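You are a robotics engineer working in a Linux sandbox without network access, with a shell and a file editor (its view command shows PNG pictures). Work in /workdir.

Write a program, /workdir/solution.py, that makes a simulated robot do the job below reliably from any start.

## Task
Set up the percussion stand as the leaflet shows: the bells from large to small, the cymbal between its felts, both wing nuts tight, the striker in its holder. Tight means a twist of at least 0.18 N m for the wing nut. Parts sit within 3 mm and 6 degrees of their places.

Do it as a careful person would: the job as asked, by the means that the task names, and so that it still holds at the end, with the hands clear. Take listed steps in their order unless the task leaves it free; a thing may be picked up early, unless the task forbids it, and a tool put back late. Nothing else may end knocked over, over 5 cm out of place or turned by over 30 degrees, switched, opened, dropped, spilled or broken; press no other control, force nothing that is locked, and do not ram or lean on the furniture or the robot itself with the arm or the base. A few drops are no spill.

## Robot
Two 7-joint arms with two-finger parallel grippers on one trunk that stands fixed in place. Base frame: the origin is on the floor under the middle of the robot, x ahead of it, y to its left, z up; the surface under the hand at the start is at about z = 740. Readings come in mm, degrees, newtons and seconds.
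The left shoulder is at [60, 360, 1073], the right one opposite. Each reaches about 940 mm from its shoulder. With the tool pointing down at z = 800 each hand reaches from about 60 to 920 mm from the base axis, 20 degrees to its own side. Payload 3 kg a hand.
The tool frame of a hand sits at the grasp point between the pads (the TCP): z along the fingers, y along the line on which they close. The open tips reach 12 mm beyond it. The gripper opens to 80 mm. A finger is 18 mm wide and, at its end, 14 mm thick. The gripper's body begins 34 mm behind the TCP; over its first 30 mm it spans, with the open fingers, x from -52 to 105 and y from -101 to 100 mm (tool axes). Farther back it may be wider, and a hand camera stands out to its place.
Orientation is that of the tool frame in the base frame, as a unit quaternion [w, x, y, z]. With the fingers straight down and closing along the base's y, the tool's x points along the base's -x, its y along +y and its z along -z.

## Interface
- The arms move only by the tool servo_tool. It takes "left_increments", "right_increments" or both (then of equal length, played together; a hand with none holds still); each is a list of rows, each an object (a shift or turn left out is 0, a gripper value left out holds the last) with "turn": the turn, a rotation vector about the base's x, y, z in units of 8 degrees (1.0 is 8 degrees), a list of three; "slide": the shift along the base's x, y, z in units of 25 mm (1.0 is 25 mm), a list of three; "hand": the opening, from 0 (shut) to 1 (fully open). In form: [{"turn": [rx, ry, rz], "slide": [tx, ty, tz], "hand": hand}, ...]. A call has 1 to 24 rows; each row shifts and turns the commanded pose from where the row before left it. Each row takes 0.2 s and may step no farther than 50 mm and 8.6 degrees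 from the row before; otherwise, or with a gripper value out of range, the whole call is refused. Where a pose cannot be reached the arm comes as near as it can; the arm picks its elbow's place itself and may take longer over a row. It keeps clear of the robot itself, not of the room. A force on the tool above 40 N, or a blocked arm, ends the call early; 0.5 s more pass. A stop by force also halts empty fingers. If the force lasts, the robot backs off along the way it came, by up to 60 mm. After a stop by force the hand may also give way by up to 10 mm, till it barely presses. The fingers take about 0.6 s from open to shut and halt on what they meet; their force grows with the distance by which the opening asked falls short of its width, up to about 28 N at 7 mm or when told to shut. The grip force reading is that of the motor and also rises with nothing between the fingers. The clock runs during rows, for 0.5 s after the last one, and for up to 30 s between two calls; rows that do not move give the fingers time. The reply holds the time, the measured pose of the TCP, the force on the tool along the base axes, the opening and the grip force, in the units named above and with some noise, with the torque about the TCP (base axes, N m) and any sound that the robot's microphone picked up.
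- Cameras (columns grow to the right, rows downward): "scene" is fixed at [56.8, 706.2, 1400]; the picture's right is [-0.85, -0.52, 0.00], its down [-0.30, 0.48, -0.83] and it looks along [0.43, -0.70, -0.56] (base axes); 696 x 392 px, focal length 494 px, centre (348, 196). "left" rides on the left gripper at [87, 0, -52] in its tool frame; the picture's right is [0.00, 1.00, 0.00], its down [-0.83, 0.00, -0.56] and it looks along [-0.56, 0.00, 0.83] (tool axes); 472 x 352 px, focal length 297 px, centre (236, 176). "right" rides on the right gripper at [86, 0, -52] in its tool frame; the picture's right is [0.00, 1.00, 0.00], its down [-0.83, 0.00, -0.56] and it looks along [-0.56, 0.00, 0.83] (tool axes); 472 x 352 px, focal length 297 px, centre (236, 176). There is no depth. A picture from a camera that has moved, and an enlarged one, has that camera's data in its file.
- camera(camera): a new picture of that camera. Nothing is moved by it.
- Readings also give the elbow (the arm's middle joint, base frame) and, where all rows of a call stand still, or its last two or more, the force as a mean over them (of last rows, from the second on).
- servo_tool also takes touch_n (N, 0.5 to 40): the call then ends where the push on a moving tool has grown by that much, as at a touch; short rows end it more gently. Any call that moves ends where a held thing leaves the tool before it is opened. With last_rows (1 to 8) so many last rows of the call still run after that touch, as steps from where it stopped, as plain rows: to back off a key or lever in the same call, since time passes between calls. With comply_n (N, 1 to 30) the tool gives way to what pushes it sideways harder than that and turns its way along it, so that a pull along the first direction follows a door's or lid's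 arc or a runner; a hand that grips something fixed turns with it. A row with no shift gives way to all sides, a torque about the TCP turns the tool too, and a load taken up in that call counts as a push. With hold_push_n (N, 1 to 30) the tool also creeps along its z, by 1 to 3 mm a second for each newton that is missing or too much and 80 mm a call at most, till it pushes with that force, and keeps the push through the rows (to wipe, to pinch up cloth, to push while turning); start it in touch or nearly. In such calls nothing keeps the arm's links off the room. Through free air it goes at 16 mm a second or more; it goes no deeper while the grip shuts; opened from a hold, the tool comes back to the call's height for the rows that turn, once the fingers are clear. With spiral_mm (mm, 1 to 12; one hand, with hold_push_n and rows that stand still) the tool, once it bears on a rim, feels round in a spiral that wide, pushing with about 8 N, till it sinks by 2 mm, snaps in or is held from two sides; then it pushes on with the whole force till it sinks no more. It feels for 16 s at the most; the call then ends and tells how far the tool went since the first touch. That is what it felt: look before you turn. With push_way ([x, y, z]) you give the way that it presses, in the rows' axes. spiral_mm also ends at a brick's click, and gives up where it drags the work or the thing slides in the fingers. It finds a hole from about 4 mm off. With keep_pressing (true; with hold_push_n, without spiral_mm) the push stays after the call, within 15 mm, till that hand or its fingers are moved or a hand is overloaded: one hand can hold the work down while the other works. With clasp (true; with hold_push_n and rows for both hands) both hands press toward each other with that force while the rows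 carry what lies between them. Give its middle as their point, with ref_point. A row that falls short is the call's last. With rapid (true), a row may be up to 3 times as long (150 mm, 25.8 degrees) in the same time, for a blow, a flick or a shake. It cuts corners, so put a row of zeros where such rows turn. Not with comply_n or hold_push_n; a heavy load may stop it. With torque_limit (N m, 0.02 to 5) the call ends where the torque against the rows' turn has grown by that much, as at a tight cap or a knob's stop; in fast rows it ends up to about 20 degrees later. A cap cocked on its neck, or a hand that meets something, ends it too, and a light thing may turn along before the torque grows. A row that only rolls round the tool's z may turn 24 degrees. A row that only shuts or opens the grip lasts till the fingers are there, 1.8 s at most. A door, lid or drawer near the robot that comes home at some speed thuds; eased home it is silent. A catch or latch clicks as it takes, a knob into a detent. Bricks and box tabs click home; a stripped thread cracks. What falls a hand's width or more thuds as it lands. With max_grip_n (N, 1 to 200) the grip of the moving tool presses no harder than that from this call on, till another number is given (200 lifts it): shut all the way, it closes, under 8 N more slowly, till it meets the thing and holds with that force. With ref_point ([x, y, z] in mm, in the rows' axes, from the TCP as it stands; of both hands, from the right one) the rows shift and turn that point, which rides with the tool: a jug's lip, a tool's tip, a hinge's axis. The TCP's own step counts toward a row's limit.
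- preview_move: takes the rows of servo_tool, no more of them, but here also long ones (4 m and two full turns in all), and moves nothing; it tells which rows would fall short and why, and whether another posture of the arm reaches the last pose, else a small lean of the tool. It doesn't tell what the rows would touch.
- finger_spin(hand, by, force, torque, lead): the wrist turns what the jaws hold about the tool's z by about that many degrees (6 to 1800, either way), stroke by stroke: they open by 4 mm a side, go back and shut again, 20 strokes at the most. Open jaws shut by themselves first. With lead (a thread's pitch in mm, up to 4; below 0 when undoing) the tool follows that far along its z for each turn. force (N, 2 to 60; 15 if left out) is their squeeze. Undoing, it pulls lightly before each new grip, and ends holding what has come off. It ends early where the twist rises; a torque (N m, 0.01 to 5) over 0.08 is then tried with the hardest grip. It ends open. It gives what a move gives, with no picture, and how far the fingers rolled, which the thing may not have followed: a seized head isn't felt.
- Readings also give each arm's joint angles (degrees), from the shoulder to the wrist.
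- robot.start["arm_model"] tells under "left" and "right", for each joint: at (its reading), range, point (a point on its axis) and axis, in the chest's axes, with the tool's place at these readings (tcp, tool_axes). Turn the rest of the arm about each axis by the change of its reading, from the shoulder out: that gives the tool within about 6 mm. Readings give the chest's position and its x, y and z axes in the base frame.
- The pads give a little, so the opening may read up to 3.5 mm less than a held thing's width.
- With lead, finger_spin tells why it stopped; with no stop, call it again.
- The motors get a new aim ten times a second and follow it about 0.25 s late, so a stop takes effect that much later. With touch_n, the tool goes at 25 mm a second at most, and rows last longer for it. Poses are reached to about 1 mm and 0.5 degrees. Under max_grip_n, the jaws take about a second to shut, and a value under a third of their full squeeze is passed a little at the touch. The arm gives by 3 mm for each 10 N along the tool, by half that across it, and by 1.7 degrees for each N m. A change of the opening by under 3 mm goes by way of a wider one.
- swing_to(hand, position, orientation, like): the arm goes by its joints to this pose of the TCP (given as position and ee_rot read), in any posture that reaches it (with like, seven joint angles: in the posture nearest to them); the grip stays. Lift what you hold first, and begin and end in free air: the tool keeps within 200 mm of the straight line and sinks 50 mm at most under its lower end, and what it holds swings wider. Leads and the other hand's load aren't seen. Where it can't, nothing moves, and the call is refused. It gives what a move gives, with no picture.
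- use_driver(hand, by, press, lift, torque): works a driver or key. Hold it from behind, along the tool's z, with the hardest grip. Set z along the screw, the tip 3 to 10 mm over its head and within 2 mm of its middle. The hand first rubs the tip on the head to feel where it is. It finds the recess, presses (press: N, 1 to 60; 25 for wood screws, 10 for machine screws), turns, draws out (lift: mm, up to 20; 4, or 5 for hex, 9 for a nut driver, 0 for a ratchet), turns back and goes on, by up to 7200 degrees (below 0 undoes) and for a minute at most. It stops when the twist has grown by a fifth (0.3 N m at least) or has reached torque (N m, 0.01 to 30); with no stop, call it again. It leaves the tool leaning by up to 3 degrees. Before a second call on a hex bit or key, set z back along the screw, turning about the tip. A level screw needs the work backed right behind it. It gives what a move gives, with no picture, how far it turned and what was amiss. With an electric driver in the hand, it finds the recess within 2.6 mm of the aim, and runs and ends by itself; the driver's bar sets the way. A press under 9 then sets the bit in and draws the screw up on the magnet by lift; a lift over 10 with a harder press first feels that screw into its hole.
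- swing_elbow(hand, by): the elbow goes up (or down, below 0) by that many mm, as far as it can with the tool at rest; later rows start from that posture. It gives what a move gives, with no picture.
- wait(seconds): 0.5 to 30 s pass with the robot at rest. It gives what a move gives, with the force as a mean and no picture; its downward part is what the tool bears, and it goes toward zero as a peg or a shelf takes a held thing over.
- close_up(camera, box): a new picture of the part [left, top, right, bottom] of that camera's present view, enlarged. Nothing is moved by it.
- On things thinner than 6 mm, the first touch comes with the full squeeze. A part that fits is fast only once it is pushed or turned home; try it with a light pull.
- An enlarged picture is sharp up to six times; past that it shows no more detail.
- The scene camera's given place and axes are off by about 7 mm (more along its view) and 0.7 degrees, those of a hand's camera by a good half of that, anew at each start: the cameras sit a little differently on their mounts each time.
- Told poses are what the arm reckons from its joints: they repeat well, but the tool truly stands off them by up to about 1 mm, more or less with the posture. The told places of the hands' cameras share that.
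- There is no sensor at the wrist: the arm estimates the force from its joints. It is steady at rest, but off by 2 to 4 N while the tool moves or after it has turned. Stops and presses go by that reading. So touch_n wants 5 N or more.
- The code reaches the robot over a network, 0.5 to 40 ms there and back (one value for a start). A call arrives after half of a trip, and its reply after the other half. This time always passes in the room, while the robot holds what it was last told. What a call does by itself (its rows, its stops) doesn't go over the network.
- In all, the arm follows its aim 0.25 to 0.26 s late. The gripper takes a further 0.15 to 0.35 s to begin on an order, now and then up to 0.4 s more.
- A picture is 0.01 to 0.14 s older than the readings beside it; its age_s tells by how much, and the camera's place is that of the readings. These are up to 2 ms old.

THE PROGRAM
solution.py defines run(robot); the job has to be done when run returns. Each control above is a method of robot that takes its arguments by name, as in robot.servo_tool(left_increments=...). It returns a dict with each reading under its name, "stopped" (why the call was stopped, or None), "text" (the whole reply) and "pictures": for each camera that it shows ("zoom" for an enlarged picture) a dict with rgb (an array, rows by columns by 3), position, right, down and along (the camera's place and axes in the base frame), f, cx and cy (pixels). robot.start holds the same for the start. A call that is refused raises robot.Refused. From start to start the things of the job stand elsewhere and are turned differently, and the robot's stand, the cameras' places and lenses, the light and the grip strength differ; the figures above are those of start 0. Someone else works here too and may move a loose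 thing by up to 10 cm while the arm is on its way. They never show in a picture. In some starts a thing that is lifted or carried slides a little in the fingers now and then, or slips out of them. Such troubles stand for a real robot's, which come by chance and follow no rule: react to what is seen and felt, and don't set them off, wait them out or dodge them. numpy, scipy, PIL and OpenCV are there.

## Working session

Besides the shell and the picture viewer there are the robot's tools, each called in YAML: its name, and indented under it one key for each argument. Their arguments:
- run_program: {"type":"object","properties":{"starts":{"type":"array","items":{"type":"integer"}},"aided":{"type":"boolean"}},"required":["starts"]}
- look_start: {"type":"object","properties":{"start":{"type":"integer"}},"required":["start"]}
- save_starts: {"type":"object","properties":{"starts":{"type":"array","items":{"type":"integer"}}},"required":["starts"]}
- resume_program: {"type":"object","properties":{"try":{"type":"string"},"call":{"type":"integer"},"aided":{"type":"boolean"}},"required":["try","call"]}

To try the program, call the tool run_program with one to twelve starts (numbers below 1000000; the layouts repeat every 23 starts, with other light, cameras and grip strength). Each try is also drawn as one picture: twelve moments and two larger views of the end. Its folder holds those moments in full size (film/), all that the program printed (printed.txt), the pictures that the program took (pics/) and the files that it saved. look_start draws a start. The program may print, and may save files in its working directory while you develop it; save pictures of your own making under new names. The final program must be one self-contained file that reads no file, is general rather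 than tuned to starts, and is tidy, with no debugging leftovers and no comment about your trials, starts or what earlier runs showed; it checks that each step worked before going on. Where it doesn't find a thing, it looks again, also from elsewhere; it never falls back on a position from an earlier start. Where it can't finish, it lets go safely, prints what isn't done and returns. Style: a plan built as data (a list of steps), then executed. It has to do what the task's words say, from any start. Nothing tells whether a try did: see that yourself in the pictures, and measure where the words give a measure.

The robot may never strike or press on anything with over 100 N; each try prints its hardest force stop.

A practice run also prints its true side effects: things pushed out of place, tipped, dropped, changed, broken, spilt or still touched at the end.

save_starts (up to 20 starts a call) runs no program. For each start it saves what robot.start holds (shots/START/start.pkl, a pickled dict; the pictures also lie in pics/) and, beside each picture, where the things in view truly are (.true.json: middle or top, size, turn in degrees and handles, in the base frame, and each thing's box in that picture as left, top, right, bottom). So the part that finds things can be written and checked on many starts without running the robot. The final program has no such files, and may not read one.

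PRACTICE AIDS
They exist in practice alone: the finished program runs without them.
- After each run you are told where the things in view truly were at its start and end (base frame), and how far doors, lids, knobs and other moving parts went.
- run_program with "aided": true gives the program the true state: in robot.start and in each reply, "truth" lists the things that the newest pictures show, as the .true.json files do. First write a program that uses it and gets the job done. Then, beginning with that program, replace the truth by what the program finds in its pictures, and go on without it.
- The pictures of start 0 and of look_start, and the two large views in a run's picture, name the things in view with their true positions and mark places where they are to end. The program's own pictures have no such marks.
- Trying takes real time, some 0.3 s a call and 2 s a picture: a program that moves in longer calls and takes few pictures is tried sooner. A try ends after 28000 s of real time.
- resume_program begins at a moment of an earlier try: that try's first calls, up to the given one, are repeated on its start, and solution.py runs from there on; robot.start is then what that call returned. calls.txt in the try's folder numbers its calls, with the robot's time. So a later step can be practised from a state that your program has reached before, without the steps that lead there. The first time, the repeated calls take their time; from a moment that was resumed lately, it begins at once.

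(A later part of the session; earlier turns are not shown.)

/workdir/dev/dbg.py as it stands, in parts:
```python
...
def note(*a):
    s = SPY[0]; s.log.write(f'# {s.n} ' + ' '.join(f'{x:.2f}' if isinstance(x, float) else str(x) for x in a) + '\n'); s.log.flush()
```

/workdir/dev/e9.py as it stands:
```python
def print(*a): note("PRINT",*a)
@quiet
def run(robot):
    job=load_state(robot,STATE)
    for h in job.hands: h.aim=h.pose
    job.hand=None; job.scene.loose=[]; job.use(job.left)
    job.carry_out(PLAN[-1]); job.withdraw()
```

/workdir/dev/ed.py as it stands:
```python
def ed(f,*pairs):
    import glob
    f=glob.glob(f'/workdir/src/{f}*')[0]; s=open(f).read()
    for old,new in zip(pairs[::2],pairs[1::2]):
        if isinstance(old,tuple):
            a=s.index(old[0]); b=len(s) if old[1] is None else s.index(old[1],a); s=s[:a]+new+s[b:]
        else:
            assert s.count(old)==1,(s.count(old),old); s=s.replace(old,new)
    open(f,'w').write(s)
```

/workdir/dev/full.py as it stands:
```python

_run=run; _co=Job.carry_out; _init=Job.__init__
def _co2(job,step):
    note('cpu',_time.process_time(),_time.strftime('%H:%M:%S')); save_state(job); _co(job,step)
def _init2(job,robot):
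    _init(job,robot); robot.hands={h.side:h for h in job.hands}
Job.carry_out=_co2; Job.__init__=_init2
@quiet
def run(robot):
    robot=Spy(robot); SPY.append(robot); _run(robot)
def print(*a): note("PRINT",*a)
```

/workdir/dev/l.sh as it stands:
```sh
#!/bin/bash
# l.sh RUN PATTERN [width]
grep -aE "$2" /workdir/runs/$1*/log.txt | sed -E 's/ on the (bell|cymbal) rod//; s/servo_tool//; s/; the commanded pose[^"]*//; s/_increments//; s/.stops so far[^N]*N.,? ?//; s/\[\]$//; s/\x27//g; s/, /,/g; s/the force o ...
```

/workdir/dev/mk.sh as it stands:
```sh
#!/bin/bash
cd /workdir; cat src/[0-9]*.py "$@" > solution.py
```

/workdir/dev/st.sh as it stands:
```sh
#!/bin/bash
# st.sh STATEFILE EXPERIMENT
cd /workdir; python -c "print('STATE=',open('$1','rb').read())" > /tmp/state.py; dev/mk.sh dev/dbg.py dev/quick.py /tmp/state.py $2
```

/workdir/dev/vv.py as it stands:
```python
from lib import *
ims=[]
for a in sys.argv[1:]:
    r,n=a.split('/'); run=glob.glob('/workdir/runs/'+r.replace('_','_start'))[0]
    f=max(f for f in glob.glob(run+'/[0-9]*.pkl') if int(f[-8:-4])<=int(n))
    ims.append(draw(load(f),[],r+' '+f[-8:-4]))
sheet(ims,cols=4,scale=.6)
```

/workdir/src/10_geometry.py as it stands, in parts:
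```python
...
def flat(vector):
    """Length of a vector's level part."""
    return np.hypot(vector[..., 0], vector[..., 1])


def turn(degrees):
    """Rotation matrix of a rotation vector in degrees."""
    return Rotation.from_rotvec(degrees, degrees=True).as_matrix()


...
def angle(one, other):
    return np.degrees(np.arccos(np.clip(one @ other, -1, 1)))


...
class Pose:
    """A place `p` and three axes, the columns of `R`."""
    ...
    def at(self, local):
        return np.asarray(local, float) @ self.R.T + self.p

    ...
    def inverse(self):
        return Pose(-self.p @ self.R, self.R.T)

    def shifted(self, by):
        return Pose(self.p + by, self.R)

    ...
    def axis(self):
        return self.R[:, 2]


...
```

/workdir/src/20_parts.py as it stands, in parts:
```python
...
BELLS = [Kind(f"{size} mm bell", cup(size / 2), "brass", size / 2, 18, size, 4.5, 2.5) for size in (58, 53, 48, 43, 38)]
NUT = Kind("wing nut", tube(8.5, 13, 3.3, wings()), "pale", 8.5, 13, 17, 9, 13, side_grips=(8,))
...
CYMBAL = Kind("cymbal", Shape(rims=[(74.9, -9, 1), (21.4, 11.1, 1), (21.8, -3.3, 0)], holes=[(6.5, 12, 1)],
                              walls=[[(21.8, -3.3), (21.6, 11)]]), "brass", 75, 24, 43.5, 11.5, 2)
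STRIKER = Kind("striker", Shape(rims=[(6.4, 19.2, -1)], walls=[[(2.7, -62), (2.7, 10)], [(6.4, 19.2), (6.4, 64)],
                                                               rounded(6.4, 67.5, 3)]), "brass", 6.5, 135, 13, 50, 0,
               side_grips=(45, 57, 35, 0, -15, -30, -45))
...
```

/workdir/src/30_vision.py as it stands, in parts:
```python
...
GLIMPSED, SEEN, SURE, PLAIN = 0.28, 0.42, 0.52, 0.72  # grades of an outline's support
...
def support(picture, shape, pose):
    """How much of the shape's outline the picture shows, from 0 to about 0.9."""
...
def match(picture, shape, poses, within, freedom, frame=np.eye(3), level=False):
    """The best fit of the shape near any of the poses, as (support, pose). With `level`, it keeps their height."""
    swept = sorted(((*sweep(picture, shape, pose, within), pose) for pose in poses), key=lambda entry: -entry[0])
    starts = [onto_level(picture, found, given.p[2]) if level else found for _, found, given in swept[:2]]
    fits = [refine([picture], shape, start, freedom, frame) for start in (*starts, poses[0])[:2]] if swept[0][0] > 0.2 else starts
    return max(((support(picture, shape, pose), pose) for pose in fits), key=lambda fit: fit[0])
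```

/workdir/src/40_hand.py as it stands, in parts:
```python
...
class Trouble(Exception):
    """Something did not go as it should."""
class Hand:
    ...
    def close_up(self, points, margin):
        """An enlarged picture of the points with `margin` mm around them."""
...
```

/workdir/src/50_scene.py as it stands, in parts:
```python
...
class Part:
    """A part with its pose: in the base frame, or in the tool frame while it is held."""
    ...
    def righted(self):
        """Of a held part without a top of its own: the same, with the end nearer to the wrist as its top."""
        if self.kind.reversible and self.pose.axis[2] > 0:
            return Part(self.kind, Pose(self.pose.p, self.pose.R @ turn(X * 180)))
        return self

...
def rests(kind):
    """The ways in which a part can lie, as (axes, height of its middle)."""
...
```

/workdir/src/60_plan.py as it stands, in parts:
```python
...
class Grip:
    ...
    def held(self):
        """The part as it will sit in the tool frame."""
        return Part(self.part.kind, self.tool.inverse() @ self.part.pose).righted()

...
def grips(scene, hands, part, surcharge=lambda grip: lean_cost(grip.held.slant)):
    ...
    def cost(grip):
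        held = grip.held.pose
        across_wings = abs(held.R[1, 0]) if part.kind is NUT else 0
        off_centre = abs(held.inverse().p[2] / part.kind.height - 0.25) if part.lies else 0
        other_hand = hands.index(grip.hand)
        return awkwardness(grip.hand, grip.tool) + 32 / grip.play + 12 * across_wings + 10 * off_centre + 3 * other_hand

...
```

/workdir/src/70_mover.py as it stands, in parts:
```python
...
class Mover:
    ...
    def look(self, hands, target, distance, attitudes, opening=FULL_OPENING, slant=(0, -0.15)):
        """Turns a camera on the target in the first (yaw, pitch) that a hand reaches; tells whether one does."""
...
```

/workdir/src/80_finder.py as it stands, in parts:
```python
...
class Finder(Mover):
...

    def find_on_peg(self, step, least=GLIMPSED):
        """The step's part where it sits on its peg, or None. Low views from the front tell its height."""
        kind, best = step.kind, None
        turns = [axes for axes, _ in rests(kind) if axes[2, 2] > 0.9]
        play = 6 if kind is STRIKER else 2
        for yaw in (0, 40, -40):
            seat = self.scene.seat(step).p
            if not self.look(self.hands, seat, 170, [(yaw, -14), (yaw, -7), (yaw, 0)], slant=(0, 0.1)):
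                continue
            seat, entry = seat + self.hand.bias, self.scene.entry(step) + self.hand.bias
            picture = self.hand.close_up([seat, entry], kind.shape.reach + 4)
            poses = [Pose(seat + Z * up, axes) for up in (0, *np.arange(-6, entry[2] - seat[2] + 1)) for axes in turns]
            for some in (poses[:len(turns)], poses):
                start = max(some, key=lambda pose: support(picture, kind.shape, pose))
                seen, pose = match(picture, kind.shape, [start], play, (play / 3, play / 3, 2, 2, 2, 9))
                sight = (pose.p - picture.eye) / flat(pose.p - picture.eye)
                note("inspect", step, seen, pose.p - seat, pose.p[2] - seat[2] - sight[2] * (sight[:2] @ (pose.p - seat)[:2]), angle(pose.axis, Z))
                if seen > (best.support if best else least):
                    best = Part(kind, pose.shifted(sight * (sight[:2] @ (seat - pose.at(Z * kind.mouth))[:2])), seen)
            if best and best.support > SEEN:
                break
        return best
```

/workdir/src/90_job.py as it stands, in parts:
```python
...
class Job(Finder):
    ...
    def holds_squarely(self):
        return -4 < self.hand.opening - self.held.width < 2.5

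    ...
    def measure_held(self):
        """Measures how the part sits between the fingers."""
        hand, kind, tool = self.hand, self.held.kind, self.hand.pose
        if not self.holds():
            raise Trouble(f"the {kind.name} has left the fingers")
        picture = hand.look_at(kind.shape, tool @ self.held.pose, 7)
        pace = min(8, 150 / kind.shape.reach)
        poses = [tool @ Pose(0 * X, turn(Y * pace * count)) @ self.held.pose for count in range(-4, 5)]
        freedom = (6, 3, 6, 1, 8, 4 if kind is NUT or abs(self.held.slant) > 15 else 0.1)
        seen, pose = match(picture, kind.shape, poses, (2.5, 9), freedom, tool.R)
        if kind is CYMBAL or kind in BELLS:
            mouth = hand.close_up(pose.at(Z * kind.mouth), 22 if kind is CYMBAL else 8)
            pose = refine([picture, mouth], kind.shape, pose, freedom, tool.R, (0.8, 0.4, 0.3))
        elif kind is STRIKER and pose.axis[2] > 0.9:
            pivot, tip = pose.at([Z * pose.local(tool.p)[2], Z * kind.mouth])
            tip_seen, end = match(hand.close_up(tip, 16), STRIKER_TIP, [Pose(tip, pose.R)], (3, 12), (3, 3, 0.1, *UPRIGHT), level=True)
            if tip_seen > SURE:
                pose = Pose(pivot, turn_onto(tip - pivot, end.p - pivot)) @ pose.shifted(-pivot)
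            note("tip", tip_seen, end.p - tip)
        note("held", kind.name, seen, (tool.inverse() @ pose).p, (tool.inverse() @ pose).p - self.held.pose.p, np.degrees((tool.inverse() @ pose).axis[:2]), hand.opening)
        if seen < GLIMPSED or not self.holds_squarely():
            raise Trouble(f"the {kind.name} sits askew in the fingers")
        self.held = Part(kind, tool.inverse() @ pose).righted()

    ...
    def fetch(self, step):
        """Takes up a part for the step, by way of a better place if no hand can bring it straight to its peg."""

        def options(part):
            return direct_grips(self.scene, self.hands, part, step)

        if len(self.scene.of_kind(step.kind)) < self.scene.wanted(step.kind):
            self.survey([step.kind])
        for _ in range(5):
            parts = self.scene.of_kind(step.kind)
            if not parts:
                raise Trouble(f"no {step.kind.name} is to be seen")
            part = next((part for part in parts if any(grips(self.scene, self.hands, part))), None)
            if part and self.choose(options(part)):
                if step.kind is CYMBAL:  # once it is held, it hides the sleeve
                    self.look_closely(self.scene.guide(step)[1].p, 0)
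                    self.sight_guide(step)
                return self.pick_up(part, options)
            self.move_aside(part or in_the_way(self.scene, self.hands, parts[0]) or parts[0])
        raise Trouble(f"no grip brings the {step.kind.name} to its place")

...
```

```bash
cd /workdir; dev/l.sh 023 '^# [0-9]+ (PRINT|CRASH|survey|take|set down|held|tip|guide|push|inspect|recheck)' 120 | sed 's/striker\( on the holder\)\? //' | head -30
```

```text
# 36 recheck 0.53 [687.88 187.27 754.97] [-0.79  0.63 -0.01] [ 0.78 -0.63  0.03]
# 36 survey [(striker,0.53,[688.0,187.0,755.0],88)]
# 40 recheck 0.65 [687.28 186.59 755.02] [-0.6  -0.68  0.05] [ 0.8  -0.61  0.03]
# 43 recheck 0.62 [684.93 188.6  755.15] [-2.34  2.02  0.13] [ 0.79 -0.61  0.03]
# 47 recheck 0.63 [685.81 188.04 755.11] [ 0.87 -0.56 -0.04] [ 0.79 -0.61  0.03]
# 47 take left [650.05 215.34 761.43] -37.35 0.00 21.40
# 51 held 0.28 [-45.24  -1.31  13.42] [-0.56 -1.31  7.45] [-57.29  -0.11] 4.30
# 51 PRINT Setback: the sits askew in the fingers.
# 53 set down [492.69   8.52 757.36] 0.00 [ 0.99 -0.12  0.04]
# 55 push [492.54   8.02 757.78] 0.42 [-1.1  0.6 -0.4]
# 64 recheck 0.69 [495.12   6.98 754.02] [ 2.58 -1.04 -3.76] [ 0.99 -0.14  0.02]
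# 67 recheck 0.35 [492.04   6.43 753.96] [-3.08 -0.55 -0.06] [ 0.99 -0.15  0.01]
# 67 PRINT Setback: the is no longer where it was.
# 79 survey [(striker,0.54,[495.0,8.0,754.0],90)]
# 84 recheck 0.68 [495.39   7.03 754.02] [ 0.08 -0.65 -0.02] [ 0.99 -0.14  0.02]
# 87 recheck 0.35 [493.06   6.23 753.96] [-2.33 -0.79 -0.06] [ 0.99 -0.15  0.01]
# 87 PRINT Setback: the is no longer where it was.
# 127 recheck 0.68 [495.27   7.03 754.02] [ 0.57 -0.43 -0.01] [ 0.99 -0.14  0.03]
# 127 survey [(striker,0.68,[495.0,7.0,754.0],89)]
# 132 recheck 0.69 [494.91   7.22 754.04] [-0.36  0.19  0.02] [ 0.99 -0.14  0.03]
# 135 recheck 0.32 [492.79   6.74 753.99] [-2.12 -0.49 -0.05] [ 0.99 -0.16  0.  ]
# 135 PRINT Setback: the is no longer where it was.
# 173 recheck 0.68 [495.26   7.11 754.01] [ 1.06 -1.26  0.03] [ 0.99 -0.14  0.02]
# 173 survey [(striker,0.68,[495.0,7.0,754.0],89)]
# 178 recheck 0.69 [494.92   7.04 753.99] [-0.34 -0.07 -0.02] [ 0.99 -0.14  0.02]
# 181 recheck 0.35 [492.97   6.27 753.97] [-1.96 -0.77 -0.02] [ 0.99 -0.15  0.01]
# 181 PRINT Setback: the is no longer where it was.
# 226 recheck 0.68 [495.19   7.03 754.03] [ 0.15 -0.66  0.02] [ 0.99 -0.14  0.02]
# 226 survey [(striker,0.68,[495.0,7.0,754.0],89)]
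# 231 recheck 0.69 [495.01   7.08 754.05] [-0.18  0.05  0.03] [ 0.99 -0.14  0.02]
```

```bash
cd /workdir/dev; python - <<'E'
from ed import ed
ed('80','''            self.scene.loose.remove(part)
            raise Trouble(f"the {kind.name} is no longer''','''            partly_hidden = kind in (STRIKER, CYMBAL) and part.support > SURE and now.support > GLIMPSED
            if partly_hidden and flat(now.pose.p - before.p) < 4:
                return np.zeros(3)
            self.scene.loose.remove(part)
            raise Trouble(f"the {kind.name} is no longer''')
ed('90','''        if seen < GLIMPSED or not self.holds_squarely():''','''        if seen < GLIMPSED and abs(self.held.slant) < 25 or not self.holds_squarely():''',
'''        self.held = Part(kind, tool.inverse() @ pose).righted()
''','''        self.held = Part(kind, tool.inverse() @ pose).righted()
''',
'''        if kind is CYMBAL or kind in BELLS:
            mouth''','''        if seen < SEEN and abs(self.held.slant) >= 25:
            pose = tool @ self.held.pose
        if kind is CYMBAL or kind in BELLS:
            mouth''')
E
cd ..; dev/st.sh runs/022_start34/state861.pk dev/e9.py
```

```text
(no output)
```

resume_program:
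  try: "022_start34"
  call: 917

```text
start 34: the program ran to its end; ended at 1994 s after 292 calls; force stops 0; side effects: none; picture: runs/024_start34/film.png
truly, at the start (base frame, mm): bell spacer middle [472.0, 54.0, 758.0], turned 57.0 degrees; cup bell middle [565.0, 285.0, 757.0], turned 90.0 degrees; bell spacer middle [403.0, -37.0, 750.0], turned -2.0 degrees; cup bell middle [470.0, 195.0, 757.0], turned 90.0 degrees; bell spacer middle [419.0, 60.0, 758.0], turned 24.0 degrees; cup bell middle [660.0, 285.0, 757.0], turned 90.0 degrees; bell spacer middle [403.0, -96.0, 747.0], turned -67.0 degrees; cup bell middle [460.0, 293.0, 757.0], turned 28.0 degrees; bell spacer middle [631.0, 191.0, 758.0], turned 174.0 degrees; cup bell middle [560.0, 205.0, 757.0], turned 90.0 degrees; seat washer middle [540.0, -170.0, 754.0], turned 90.0 degrees; cymbal sleeve middle [572.0, 55.0, 760.0], turned 161.0 degrees; cymbal felt middle [465.0, -175.0, 754.0], turned 90.0 degrees; china cymbal middle [660.0, -202.0, 760.0], turned 90.0 degrees; cymbal felt middle [449.0, -240.0, 754.0], turned 32.0 degrees; bell striker middle [714.0, 217.0, 820.0], turned 90.0 degrees
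truly, at the end (base frame, mm): cup bell middle [640.0, 95.0, 776.0], turned 4.0 degrees; cup bell middle [639.0, 95.0, 798.0], turned 83.0 degrees; cup bell middle [639.0, 95.0, 821.0], turned -3.0 degrees; cup bell middle [639.0, 95.0, 843.0], turned -42.0 degrees; cup bell middle [640.0, 95.0, 866.0], turned 95.0 degrees; china cymbal middle [642.0, -30.0, 814.0], turned 115.0 degrees; cymbal felt middle [641.0, -29.0, 832.0], turned 52.0 degrees; bell striker middle [632.0, 154.0, 830.0], turned 124.0 degrees; wing nut middle [640.0, -30.0, 849.0], turned 4.0 degrees; wing nut middle [639.0, 95.0, 886.0], turned 179.0 degrees; band t-shirt middle [546.0, 470.0, 771.0], its own corners (two of the hem, then the upper outer ends) [[646.0, 416.0, 746.0], [545.0, 526.0, 745.0], [547.0, 515.0, 762.0], [581.0, 388.0, 745.0]], the middle of its top edge [476.0, 495.0, 751.0], 21% lying open; shirt basket middle [550.0, 480.0, 770.0], turned -90.0 degrees
```

```bash
cd /workdir; dev/l.sh 024 '^# [0-9]+ (PRINT|CRASH|take|set down|held|tip|guide|push|inspect)' 120 | sed 's/striker\( on the holder\)\? //' | head -24
```

```text
# 48 take left [649.76 215.51 761.48] -37.37 0.00 21.40
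# 52 held 0.29 [-44.97   0.     5.86] [-0.  0. -0.] [-57.26   0.08] 4.30
# 53 set down [492.69   8.52 757.42] 0.00 [ 0.99 -0.13  0.04]
# 55 push [492.4    8.41 758.47] 1.05 [ 0.4 -0.4 -0.1]
# 66 PRINT Setback: the is no longer where it was.
# 86 PRINT Setback: the is no longer where it was.
# 106 take right [481.31   9.78 764.28] -7.01 25.00 21.40
# 110 held 0.28 [-19.61   0.     2.38] [ 0.  0. -0.] [-51.88   0.  ] 3.80
# 110 PRINT Setback: the cannot be brought to its place as it is held.
# 112 set down [494.32 110.32 754.18] 25.00 [0.92 0.39 0.  ]
# 114 push [493.1  110.03 754.1 ] -0.08 [ 1.2 -0.7  1.9]
# 125 take right [492.41 110.03 764.49] 23.95 30.00 21.40
# 128 PRINT Setback: the has left the fingers.
# 170 take right [483.91 106.31 764.43] 24.14 30.00 21.40
# 174 held 0.47 [-5.97 -0.93 11.  ] [-1.39 -0.93  1.85] [-44.53   0.25] 4.60
# 178 guide 0.75 [638.41 150.87 792.51] [-2.18 -1.18 -0.03]
# 180 tip 0.66 [-6.88  1.75  0.02]
# 180 held 0.40 [-5.83 -0.94 10.82] [ 0.14 -0.   -0.19] [-47.95   0.32] 4.30
# 184 push [638.78 151.13 859.63] 29.09 [ 0.1  0.8 -0.7]
# 185 push [638.78 151.23 859.63] 29.09 [ 0.1 -1.   1. ]
# 216 PRINT Setback: the does not go on.
# 218 set down [ 491.71 -130.86  757.77] 30.00 [0.91 0.41 0.06]
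# 220 push [ 491.79 -131.95  757.02] -0.76 [-0.3  1.  -0.5]
# 235 take right [ 493.73 -130.24  764.55] 23.04 30.00 21.40
```

```bash
cd /workdir; dev/l.sh 024 '^# [0-9]+ (PRINT|CRASH|take|set down|held|tip|guide|push|inspect)' 120 | sed 's/striker\( on the holder\)\? //' | tail -n +25; cd dev; python vv.py 024_34/180 024_34/292
```

```text
# 239 held 0.46 [-6.33 -1.03 12.48] [-0.84 -1.03  4.08] [-40.92   1.  ] 4.60
# 243 guide 0.84 [638.26 151.3  792.52] [-0.15  0.43 -0.02]
# 245 tip 0.55 [-15.45   4.74   0.01]
# 245 held 0.36 [-5.75 -0.99 11.75] [ 0.58  0.04 -0.74] [-48.73   0.5 ] 4.60
# 250 push [638.73 152.03 861.  ] 30.47 [-0.6 -1.   0.8]
# 251 push [638.53 151.71 861.01] 30.47 [0.1 0.1 1.3]
# 282 push [634.83 152.61 831.29] 0.75 [-3.4  0.1  0.8]
# 288 inspect 0.67 [-0.51  2.17 -0.45] -0.79 1.70
# 288 inspect 0.70 [ 0.67  2.24 -3.34] -2.82 1.70
```

View /workdir/pics/m.png

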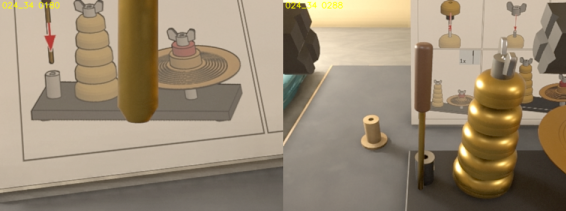

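```bash
cd /workdir/dev; python - <<'E'
from ed import ed
ed('80',("    def find_on_peg",None),'''    def sight_on_peg(self, step):
        """The best fit of the step's part on its peg, as the hand sees it now."""
        kind, bias = step.kind, self.hand.bias
        seat, entry = self.scene.seat(step).p + bias, self.scene.entry(step) + bias
        picture = self.hand.close_up([seat, entry], kind.shape.reach + 4)
        turns = [axes for axes, _ in rests(kind)[:None if kind is NUT else 1] if axes[2, 2] > 0.9]
        poses = [Pose(seat + Z * up, axes) for up in (0, *np.arange(-6, entry[2] - seat[2] + 1)) for axes in turns]
        starts = [max(some, key=lambda pose: support(picture, kind.shape, pose)) for some in (poses[:len(turns)], poses)]
        play = 6 if kind is STRIKER else 2
        seen, pose = max((match(picture, kind.shape, [start], play, (play / 3, play / 3, 2, 2, 2, 9)) for start in starts),
                         key=lambda fit: fit[0])
        sight = (pose.p - picture.eye) / flat(pose.p - picture.eye)
        pose = pose.shifted(sight * (sight[:2] @ (seat - pose.at(Z * kind.mouth))[:2]))
        aside = flat(pose.at(Z * kind.mouth) - seat)
        note("inspect", step, seen, pose.p - seat, aside, angle(pose.axis, Z))
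        return Part(kind, pose, seen if aside < 4.5 else 0)

    def find_on_peg(self, step, least=GLIMPSED):
        """The step's part where it sits on its peg, or None. Low views from the front tell its height."""
        needed, sightings = 2 if step.kind is STRIKER else 1, []  # from one side, the striker might stand before its holder
        for yaw in (0, -45, 35):
            if self.look(self.hands, self.scene.seat(step).p, 170, [(yaw, -14), (yaw, -7), (yaw, 0)], slant=(0, 0.1)):
                sightings.append(self.sight_on_peg(step))
            if sum(part.support > SEEN for part in sightings) >= needed:
                break
        if sum(part.support > least for part in sightings) < needed:
            return None
        return max(sightings, key=lambda part: part.support)
''')
ed('90',"elif kind is STRIKER and pose.axis[2] > 0.9:","elif kind is STRIKER and pose.axis[2] > 0.9 and self.held.slant > -25:",
("        pace = min(8, 150","        if kind is CYMBAL or kind in BELLS"),'''        side_on = abs(self.held.slant) > 25  # then the camera cannot tell how it leans
        pace = 0 if side_on else min(8, 150 / kind.shape.reach)
        poses = [tool @ Pose(0 * X, turn(Y * pace * count)) @ self.held.pose for count in range(-4, 5)]
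        freedom = (1, 3, 1, 1, 0.2, 1) if side_on else (6, 3, 6, 1, 8, 4 if kind is NUT or abs(self.held.slant) > 15 else 0.1)
        seen, pose = match(picture, kind.shape, poses, 2.5 if side_on else (2.5, 9), freedom, tool.R)
        if side_on and seen < GLIMPSED:
            seen, pose = GLIMPSED, poses[0]
''',"if seen < GLIMPSED and abs(self.held.slant) < 25 or not","if seen < GLIMPSED or not",
"if step.kind is CYMBAL:  # once it is held, it hides the sleeve","if step.kind is CYMBAL or part.lies:  # once it is held, the camera has no good view of its peg")
ed('60',"off_centre = abs(held.inverse().p[2] / part.kind.height - 0.25) if part.lies else 0","off_centre = abs(held.inverse().p[2] - part.kind.height / 4) ** 0.5 if part.lies else 0","10 * off_centre","2 * off_centre")
E
cd ..; dev/mk.sh dev/dbg.py dev/quick.py dev/full.py; rm -f runs/02[234]*/pics/*.png runs/02[01]*/0[0-3]*.pkl
```

```text
(no output)
```

run_program:
  starts: [42,26,27,28,32,40]

```text
start 42: the program ran to its end; ended at 1541 s after 986 calls; force stops 0; side effects: perc striker is still touched; picture: runs/025_start42/film.png
truly, at the start (base frame, mm): bell spacer middle [349.0, 441.0, 747.0], turned -88.0 degrees; cup bell middle [530.0, 445.0, 757.0], turned 59.0 degrees; bell spacer middle [352.0, 103.0, 747.0], turned -73.0 degrees; cup bell middle [420.0, 345.0, 757.0], turned 90.0 degrees; bell spacer middle [385.0, 61.0, 758.0], turned 150.0 degrees; cup bell middle [610.0, 435.0, 757.0], turned 90.0 degrees; bell spacer middle [476.0, 304.0, 758.0], turned 63.0 degrees; cup bell middle [420.0, 435.0, 757.0], turned 90.0 degrees; bell spacer middle [354.0, -20.0, 750.0], turned 98.0 degrees; cup bell middle [510.0, 355.0, 757.0], turned 90.0 degrees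; seat washer middle [490.0, -20.0, 754.0], turned 90.0 degrees; cymbal sleeve middle [395.0, -129.0, 760.0], turned 112.0 degrees; cymbal felt middle [415.0, -25.0, 754.0], turned 90.0 degrees; china cymbal middle [610.0, -52.0, 760.0], turned 90.0 degrees; cymbal felt middle [415.0, -90.0, 754.0], turned 90.0 degrees; bell striker middle [664.0, 367.0, 820.0], turned 90.0 degrees
truly, at the end (base frame, mm): cup bell middle [589.0, 246.0, 776.0], turned -8.0 degrees; cup bell middle [589.0, 246.0, 798.0], turned 116.0 degrees; cup bell middle [589.0, 246.0, 821.0], turned 10.0 degrees; cup bell middle [589.0, 246.0, 843.0], turned 25.0 degrees; cup bell middle [589.0, 246.0, 866.0], turned 84.0 degrees; china cymbal middle [587.0, 122.0, 814.0], turned 101.0 degrees; cymbal felt middle [587.0, 122.0, 832.0], turned 97.0 degrees; bell striker middle [452.0, 60.0, 795.0], turned 59.0 degrees; wing nut middle [587.0, 121.0, 849.0], turned 94.0 degrees; wing nut middle [589.0, 246.0, 886.0], turned -14.0 degrees; percussion stand middle [588.0, 191.0, 818.0], turned -91.0 degrees; work board middle [630.0, 171.0, 761.0], turned -90.0 degrees; percussion leaflet middle [792.0, 111.0, 881.0], turned -90.0 degrees; white fader cap middle [640.0, -502.0, 747.0], turned -115.0 degrees

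start 26: the program ran to its end; ended at 1239 s after 877 calls; force stops 0; side effects: none; picture: runs/025_start26/film.png
truly, at the start (base frame, mm): bell spacer middle [545.0, 182.0, 758.0], turned -178.0 degrees; cup bell middle [615.0, 385.0, 757.0], turned 90.0 degrees; bell spacer middle [471.0, 385.0, 758.0], turned 38.0 degrees; cup bell middle [520.0, 295.0, 757.0], turned 90.0 degrees; bell spacer middle [477.0, 57.0, 758.0], turned -111.0 degrees; cup bell middle [710.0, 385.0, 757.0], turned 90.0 degrees; bell spacer middle [512.0, 128.0, 758.0], turned 69.0 degrees; cup bell middle [520.0, 385.0, 757.0], turned 90.0 degrees; bell spacer middle [581.0, -186.0, 758.0], turned 114.0 degrees; cup bell middle [610.0, 305.0, 757.0], turned 90.0 degrees; seat washer middle [590.0, -70.0, 754.0], turned 90.0 degrees; cymbal sleeve middle [556.0, 13.0, 760.0], turned 66.0 degrees; cymbal felt middle [499.0, -74.0, 754.0], turned 11.0 degrees; china cymbal middle [710.0, -102.0, 760.0], turned 90.0 degrees; cymbal felt middle [515.0, -140.0, 754.0], turned 90.0 degrees; bell striker middle [764.0, 317.0, 820.0], turned 90.0 degrees
truly, at the end (base frame, mm): bell spacer middle [690.0, 195.0, 773.0], turned -166.0 degrees; cup bell middle [690.0, 195.0, 776.0], turned 18.0 degrees; bell spacer middle [690.0, 195.0, 840.0], turned 16.0 degrees; cup bell middle [690.0, 194.0, 798.0], turned 116.0 degrees; bell spacer middle [690.0, 194.0, 817.0], turned -95.0 degrees; cup bell middle [690.0, 195.0, 821.0], turned 11.0 degrees; bell spacer middle [690.0, 195.0, 795.0], turned 80.0 degrees; cup bell middle [691.0, 195.0, 843.0], turned 25.0 degrees; cup bell middle [691.0, 194.0, 866.0], turned 89.0 degrees; cymbal sleeve middle [690.0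, 70.0, 824.0], turned 46.0 degrees; china cymbal middle [690.0, 69.0, 814.0], turned 97.0 degrees; cymbal felt middle [690.0, 69.0, 831.0], turned 81.0 degrees; bell striker middle [693.0, 251.0, 830.0], turned 90.0 degrees; wing nut middle [690.0, 69.0, 848.0], turned -104.0 degrees; wing nut middle [690.0, 194.0, 886.0], turned -15.0 degrees; band t-shirt middle [596.0, 570.0, 771.0], its own corners (two of the hem, then the upper outer ends) [[696.0, 516.0, 746.0], [595.0, 626.0, 745.0], [597.0, 615.0, 762.0], [631.0, 488.0, 745.0]], the middle of its top edge [526.0, 595.0, 751.0], 21% lying open

start 27: the program ran to its end; ended at 1896 s after 1153 calls; force stops 0; side effects: none; picture: runs/025_start27/film.png
truly, at the start (base frame, mm): bell spacer middle [715.0, 297.0, 758.0], turned -70.0 degrees; cup bell middle [529.0, 349.0, 757.0], turned 1.0 degrees; bell spacer middle [366.0, 103.0, 758.0], turned -155.0 degrees; cup bell middle [420.0, 245.0, 757.0], turned 90.0 degrees; bell spacer middle [466.0, 184.0, 758.0], turned 97.0 degrees; cup bell middle [610.0, 335.0, 757.0], turned 90.0 degrees; bell spacer middle [351.0, -103.0, 750.0], turned 169.0 degrees; cup bell middle [420.0, 335.0, 757.0], turned 90.0 degrees; bell spacer middle [450.0, -79.0, 758.0], turned -103.0 degrees; cup bell middle [510.0, 255.0, 757.0], turned 90.0 degrees; seat washer middle [490.0, -120.0, 754.0], turned 90.0 degrees; cymbal sleeve middle [669.0, 6.0, 760.0], turned 16.0 degrees; cymbal felt middle [415.0, -125.0, 754.0], turned 90.0 degrees; china cymbal middle [610.0, -152.0, 760.0], turned 90.0 degrees; cymbal felt middle [415.0, -190.0, 754.0], turned 90.0 degrees; bell striker middle [664.0, 267.0, 820.0], turned 90.0 degrees
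truly, at the end (base frame, mm): cup bell middle [592.0, 145.0, 776.0], turned -89.0 degrees; cup bell middle [591.0, 145.0, 798.0], turned 107.0 degrees; cup bell middle [591.0, 145.0, 821.0], turned -4.0 degrees; cup bell middle [592.0, 145.0, 843.0], turned 11.0 degrees; cup bell middle [592.0, 145.0, 866.0], turned 75.0 degrees; china cymbal middle [592.0, 20.0, 814.0], turned 109.0 degrees; cymbal felt middle [592.0, 20.0, 832.0], turned 102.0 degrees; bell striker middle [446.0, 241.0, 754.0], turned -102.0 degrees; wing nut middle [591.0, 20.0, 849.0], turned 85.0 degrees; wing nut middle [591.0, 145.0, 886.0], turned -1.0 degrees; band t-shirt middle [496.0, 519.0, 771.0], its own corners (two of the hem, then the upper outer ends) [[596.0, 465.0, 746.0], [495.0, 576.0, 745.0], [497.0, 565.0, 762.0], [532.0, 438.0, 745.0]], the middle of its top edge [426.0, 545.0, 751.0], 21% lying open; shirt basket middle [500.0, 530.0, 770.0], turned -90.0 degrees; white fader cap middle [640.0, -602.0, 747.0], turned -115.0 degrees

start 28: the program ran to its end; ended at 1251 s after 847 calls; force stops 0; side effects: none; picture: runs/025_start28/film.png
truly, at the start (base frame, mm): bell spacer middle [375.0, -184.0, 758.0], turned 68.0 degrees; cup bell middle [465.0, 235.0, 757.0], turned 90.0 degrees; bell spacer middle [409.0, -263.0, 758.0], turned -160.0 degrees; cup bell middle [373.0, 162.0, 757.0], turned -74.0 degrees; bell spacer middle [481.0, -352.0, 750.0], turned -92.0 degrees; cup bell middle [560.0, 235.0, 757.0], turned 90.0 degrees; bell spacer middle [318.0, -75.0, 758.0], turned -61.0 degrees; cup bell middle [370.0, 235.0, 757.0], turned 90.0 degrees; bell spacer middle [373.0, -58.0, 758.0], turned -115.0 degrees; cup bell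 middle [460.0, 155.0, 757.0], turned 90.0 degrees; seat washer middle [440.0, -220.0, 754.0], turned 90.0 degrees; cymbal sleeve middle [416.0, -33.0, 760.0], turned 86.0 degrees; cymbal felt middle [365.0, -225.0, 754.0], turned 90.0 degrees; china cymbal middle [560.0, -252.0, 760.0], turned 90.0 degrees; cymbal felt middle [365.0, -290.0, 754.0], turned 90.0 degrees; bell striker middle [614.0, 167.0, 820.0], turned 90.0 degrees
truly, at the end (base frame, mm): bell spacer middle [542.0, 46.0, 817.0], turned 28.0 degrees; cup bell middle [541.0, 46.0, 776.0], turned 34.0 degrees; cup bell middle [541.0, 46.0, 799.0], turned -111.0 degrees; cup bell middle [542.0, 46.0, 821.0], turned 27.0 degrees; bell spacer middle [541.0, 46.0, 795.0], turned -67.0 degrees; cup bell middle [541.0, 46.0, 843.0], turned 47.0 degrees; bell spacer middle [542.0, 46.0, 773.0], turned -122.0 degrees; cup bell middle [542.0, 46.0, 866.0], turned 96.0 degrees; cymbal sleeve middle [541.0, -78.0, 824.0], turned 96.0 degrees; china cymbal middle [542.0, -79.0, 814.0], turned 108.0 degrees; cymbal felt middle [542.0, -79.0, 831.0], turned 114.0 degrees; bell striker middle [541.0, 103.0, 830.0], turned 84.0 degrees; wing nut middle [541.0, -79.0, 848.0], turned -5.0 degrees; wing nut middle [541.0, 46.0, 885.0], turned -4.0 degrees; band t-shirt middle [446.0, 419.0, 771.0], its own corners (two of the hem, then the upper outer ends) [[546.0, 365.0, 746.0], [445.0, 476.0, 745.0], [447.0, 465.0, 762.0], [482.0, 338.0, 745.0]], the middle of its top edge [376.0, 445.0, 751.0], 21% lying open; shirt basket middle [450.0, 430.0, 770.0], turned -90.0 degrees

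start 32: the program ran to its end; ended at 1803 s after 1280 calls; force stops 0; side effects: none; picture: runs/025_start32/film.png
truly, at the start (base frame, mm): bell spacer middle [480.0, 133.0, 758.0], turned 0.0 degrees; cup bell middle [608.0, 299.0, 757.0], turned -150.0 degrees; bell spacer middle [766.0, -28.0, 758.0], turned 90.0 degrees; cup bell middle [520.0, 195.0, 757.0], turned 90.0 degrees; bell spacer middle [479.0, 36.0, 758.0], turned -136.0 degrees; cup bell middle [710.0, 285.0, 757.0], turned 90.0 degrees; bell spacer middle [558.0, -46.0, 758.0], turned -6.0 degrees; cup bell middle [520.0, 285.0, 757.0], turned 90.0 degrees; bell spacer middle [770.0, -73.0, 758.0], turned 158.0 degrees; cup bell middle [610.0, 205.0, 757.0], turned 90.0 degrees; seat washer middle [590.0, -170.0, 754.0], turned 90.0 degrees; cymbal sleeve middle [599.0, -230.0, 760.0], turned 88.0 degrees; cymbal felt middle [515.0, -175.0, 754.0], turned 90.0 degrees; china cymbal middle [710.0, -202.0, 760.0], turned 90.0 degrees; cymbal felt middle [515.0, -240.0, 754.0], turned 90.0 degrees; bell striker middle [764.0, 217.0, 820.0], turned 90.0 degrees
truly, at the end (base frame, mm): cup bell middle [690.0, 96.0, 776.0], turned 129.0 degrees; cup bell middle [691.0, 96.0, 798.0], turned 73.0 degrees; cup bell middle [691.0, 96.0, 821.0], turned -4.0 degrees; cup bell middle [691.0, 96.0, 843.0], turned 19.0 degrees; cup bell middle [691.0, 95.0, 866.0], turned 80.0 degrees; china cymbal middle [691.0, -30.0, 814.0], turned 102.0 degrees; cymbal felt middle [690.0, -30.0, 831.0], turned 96.0 degrees; bell striker middle [693.0, 153.0, 830.0], turned 135.0 degrees; wing nut middle [691.0, -29.0, 848.0], turned -38.0 degrees; wing nut middle [691.0, 96.0, 886.0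], turned 151.0 degrees; band t-shirt middle [596.0, 469.0, 771.0], its own corners (two of the hem, then the upper outer ends) [[696.0, 415.0, 746.0], [595.0, 526.0, 745.0], [597.0, 515.0, 762.0], [632.0, 388.0, 745.0]], the middle of its top edge [526.0, 495.0, 751.0], 21% lying open; shirt basket middle [600.0, 480.0, 770.0], turned -90.0 degrees

start 40: the program ran to its end; ended at 3260 s after 2748 calls; force stops 0; side effects: none; picture: runs/025_start40/film.png
truly, at the start (base frame, mm): bell spacer middle [818.0, 319.0, 758.0], turned -161.0 degrees; cup bell middle [665.0, 335.0, 757.0], turned 90.0 degrees; bell spacer middle [528.0, -119.0, 758.0], turned -179.0 degrees; cup bell middle [583.0, 235.0, 757.0], turned 141.0 degrees; bell spacer middle [531.0, 128.0, 758.0], turned -66.0 degrees; cup bell middle [760.0, 335.0, 757.0], turned 90.0 degrees; bell spacer middle [501.0, 10.0, 747.0], turned -90.0 degrees; cup bell middle [589.0, 320.0, 757.0], turned -63.0 degrees; bell spacer middle [611.0, 81.0, 758.0], turned -47.0 degrees; cup bell middle [660.0, 255.0, 757.0], turned 90.0 degrees; seat washer middle [640.0, -120.0, 754.0], turned 90.0 degrees; cymbal sleeve middle [824.0, 87.0, 760.0], turned -137.0 degrees; cymbal felt middle [565.0, -125.0, 754.0], turned 90.0 degrees; china cymbal middle [760.0, -152.0, 760.0], turned 90.0 degrees; cymbal felt middle [565.0, -190.0, 754.0], turned 90.0 degrees; bell striker middle [814.0, 267.0, 820.0], turned 90.0 degrees
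truly, at the end (base frame, mm): cup bell middle [739.0, 145.0, 776.0], turned 8.0 degrees; cup bell middle [739.0, 144.0, 798.0], turned 176.0 degrees; cup bell middle [740.0, 144.0, 821.0], turned -9.0 degrees; cup bell middle [740.0, 145.0, 843.0], turned -142.0 degrees; cup bell middle [740.0, 144.0, 866.0], turned 79.0 degrees; china cymbal middle [739.0, 19.0, 814.0], turned 100.0 degrees; cymbal felt middle [739.0, 20.0, 831.0], turned 69.0 degrees; bell striker middle [766.0, 179.0, 777.0], turned -86.0 degrees; wing nut middle [739.0, 20.0, 848.0], turned -88.0 degrees; wing nut middle [740.0, 145.0, 886.0], turned 148.0 degrees; band t-shirt middle [646.0, 520.0, 771.0], its own corners (two of the hem, then the upper outer ends) [[746.0, 466.0, 746.0], [645.0, 576.0, 745.0], [647.0, 565.0, 762.0], [681.0, 438.0, 745.0]], the middle of its top edge [576.0, 545.0, 751.0], 21% lying open; shirt basket middle [650.0, 530.0, 770.0], turned -90.0 degrees
```

```bash
cd /workdir; cat > dev/p.sh <<'E'
#!/bin/bash
cd /workdir; for d in runs/$1_*; do echo -n "== ${d#*start}: "; dev/l.sh "${d#runs/}/../${d#runs/}" '^# [0-9]+ (PRINT|CRASH|tight)' ${2:-90} | sed -E 's/^[^#]*# //; s/PRINT //; s/Setback: //; s/\(stopped in row ([0-9]+) \([a-z ]*\):/\1/' | tr '\n' '|'; echo; done
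E
sed -i 's#grep -aE "$2" /workdir/runs/$1\*/log.txt#d=/workdir/runs/$1; [ -d $d ] || d=$(ls -d $d* | head -1); grep -aE "$2" $d/log.txt#' dev/l.sh; sed -i 's#"${d\#runs/}/../${d\#runs/}"#${d\#runs/}#' dev/p.sh; chmod +x dev/p.sh; dev/p.sh 025
```

```text
== 26: 542 tight 0.53 0.00 18|838 tight 0.51 0.00 23|877 The stand is set up.|
== 27: 356 the spacer is no longer where it was.|595 tight 0.66 0.00 16|857 tight 0.58 0.00 20|989 the striker cannot be brought to its place as it is held.|1013 the striker cannot be brought to its place as it is held.|1036 the striker cannot be brought to its place as it is held.|1108 the striker does not go on.|1112 the arm fell short.|1115 it found no way there; nothing moved.|1143 the holder is not where it was.|1149 Stopped: the striker does not come to its place.|1153 Not done: striker on the holder|
== 28: 538 tight 0.92 0.00 14|665 the felt is no longer where it was.|809 tight 0.47 0.00 16|847 The stand is set up.|
== 32: 180 a move ended early 3 the held thing left|562 tight 0.80 0.00 13|866 tight 0.70 0.00 27|1222 the striker is no longer where it was.|1280 The stand is set up.|
== 40: 342 the 53 mm bell does not go on.|391 the spacer is no longer where it was.|685 tight 0.72 0.00 13|961 tight 0.44 0.00 21|1524 no striker is to be seen.|1762 no striker is to be seen.|2011 no striker is to be seen.|2256 no striker is to be seen.|2499 no striker is to be seen.|2742 no striker is to be seen.|2744 Stopped: it failed again and again.|2748 Not done: striker on the holder|
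== 42: 202 the fingers missed the spacer.|622 tight 0.65 0.00 17|880 tight 0.44 0.00 18|986 CRASH File "solution.py",line 604,in close_up | low,high = np.clip(pixels.min(0),0,s|
```

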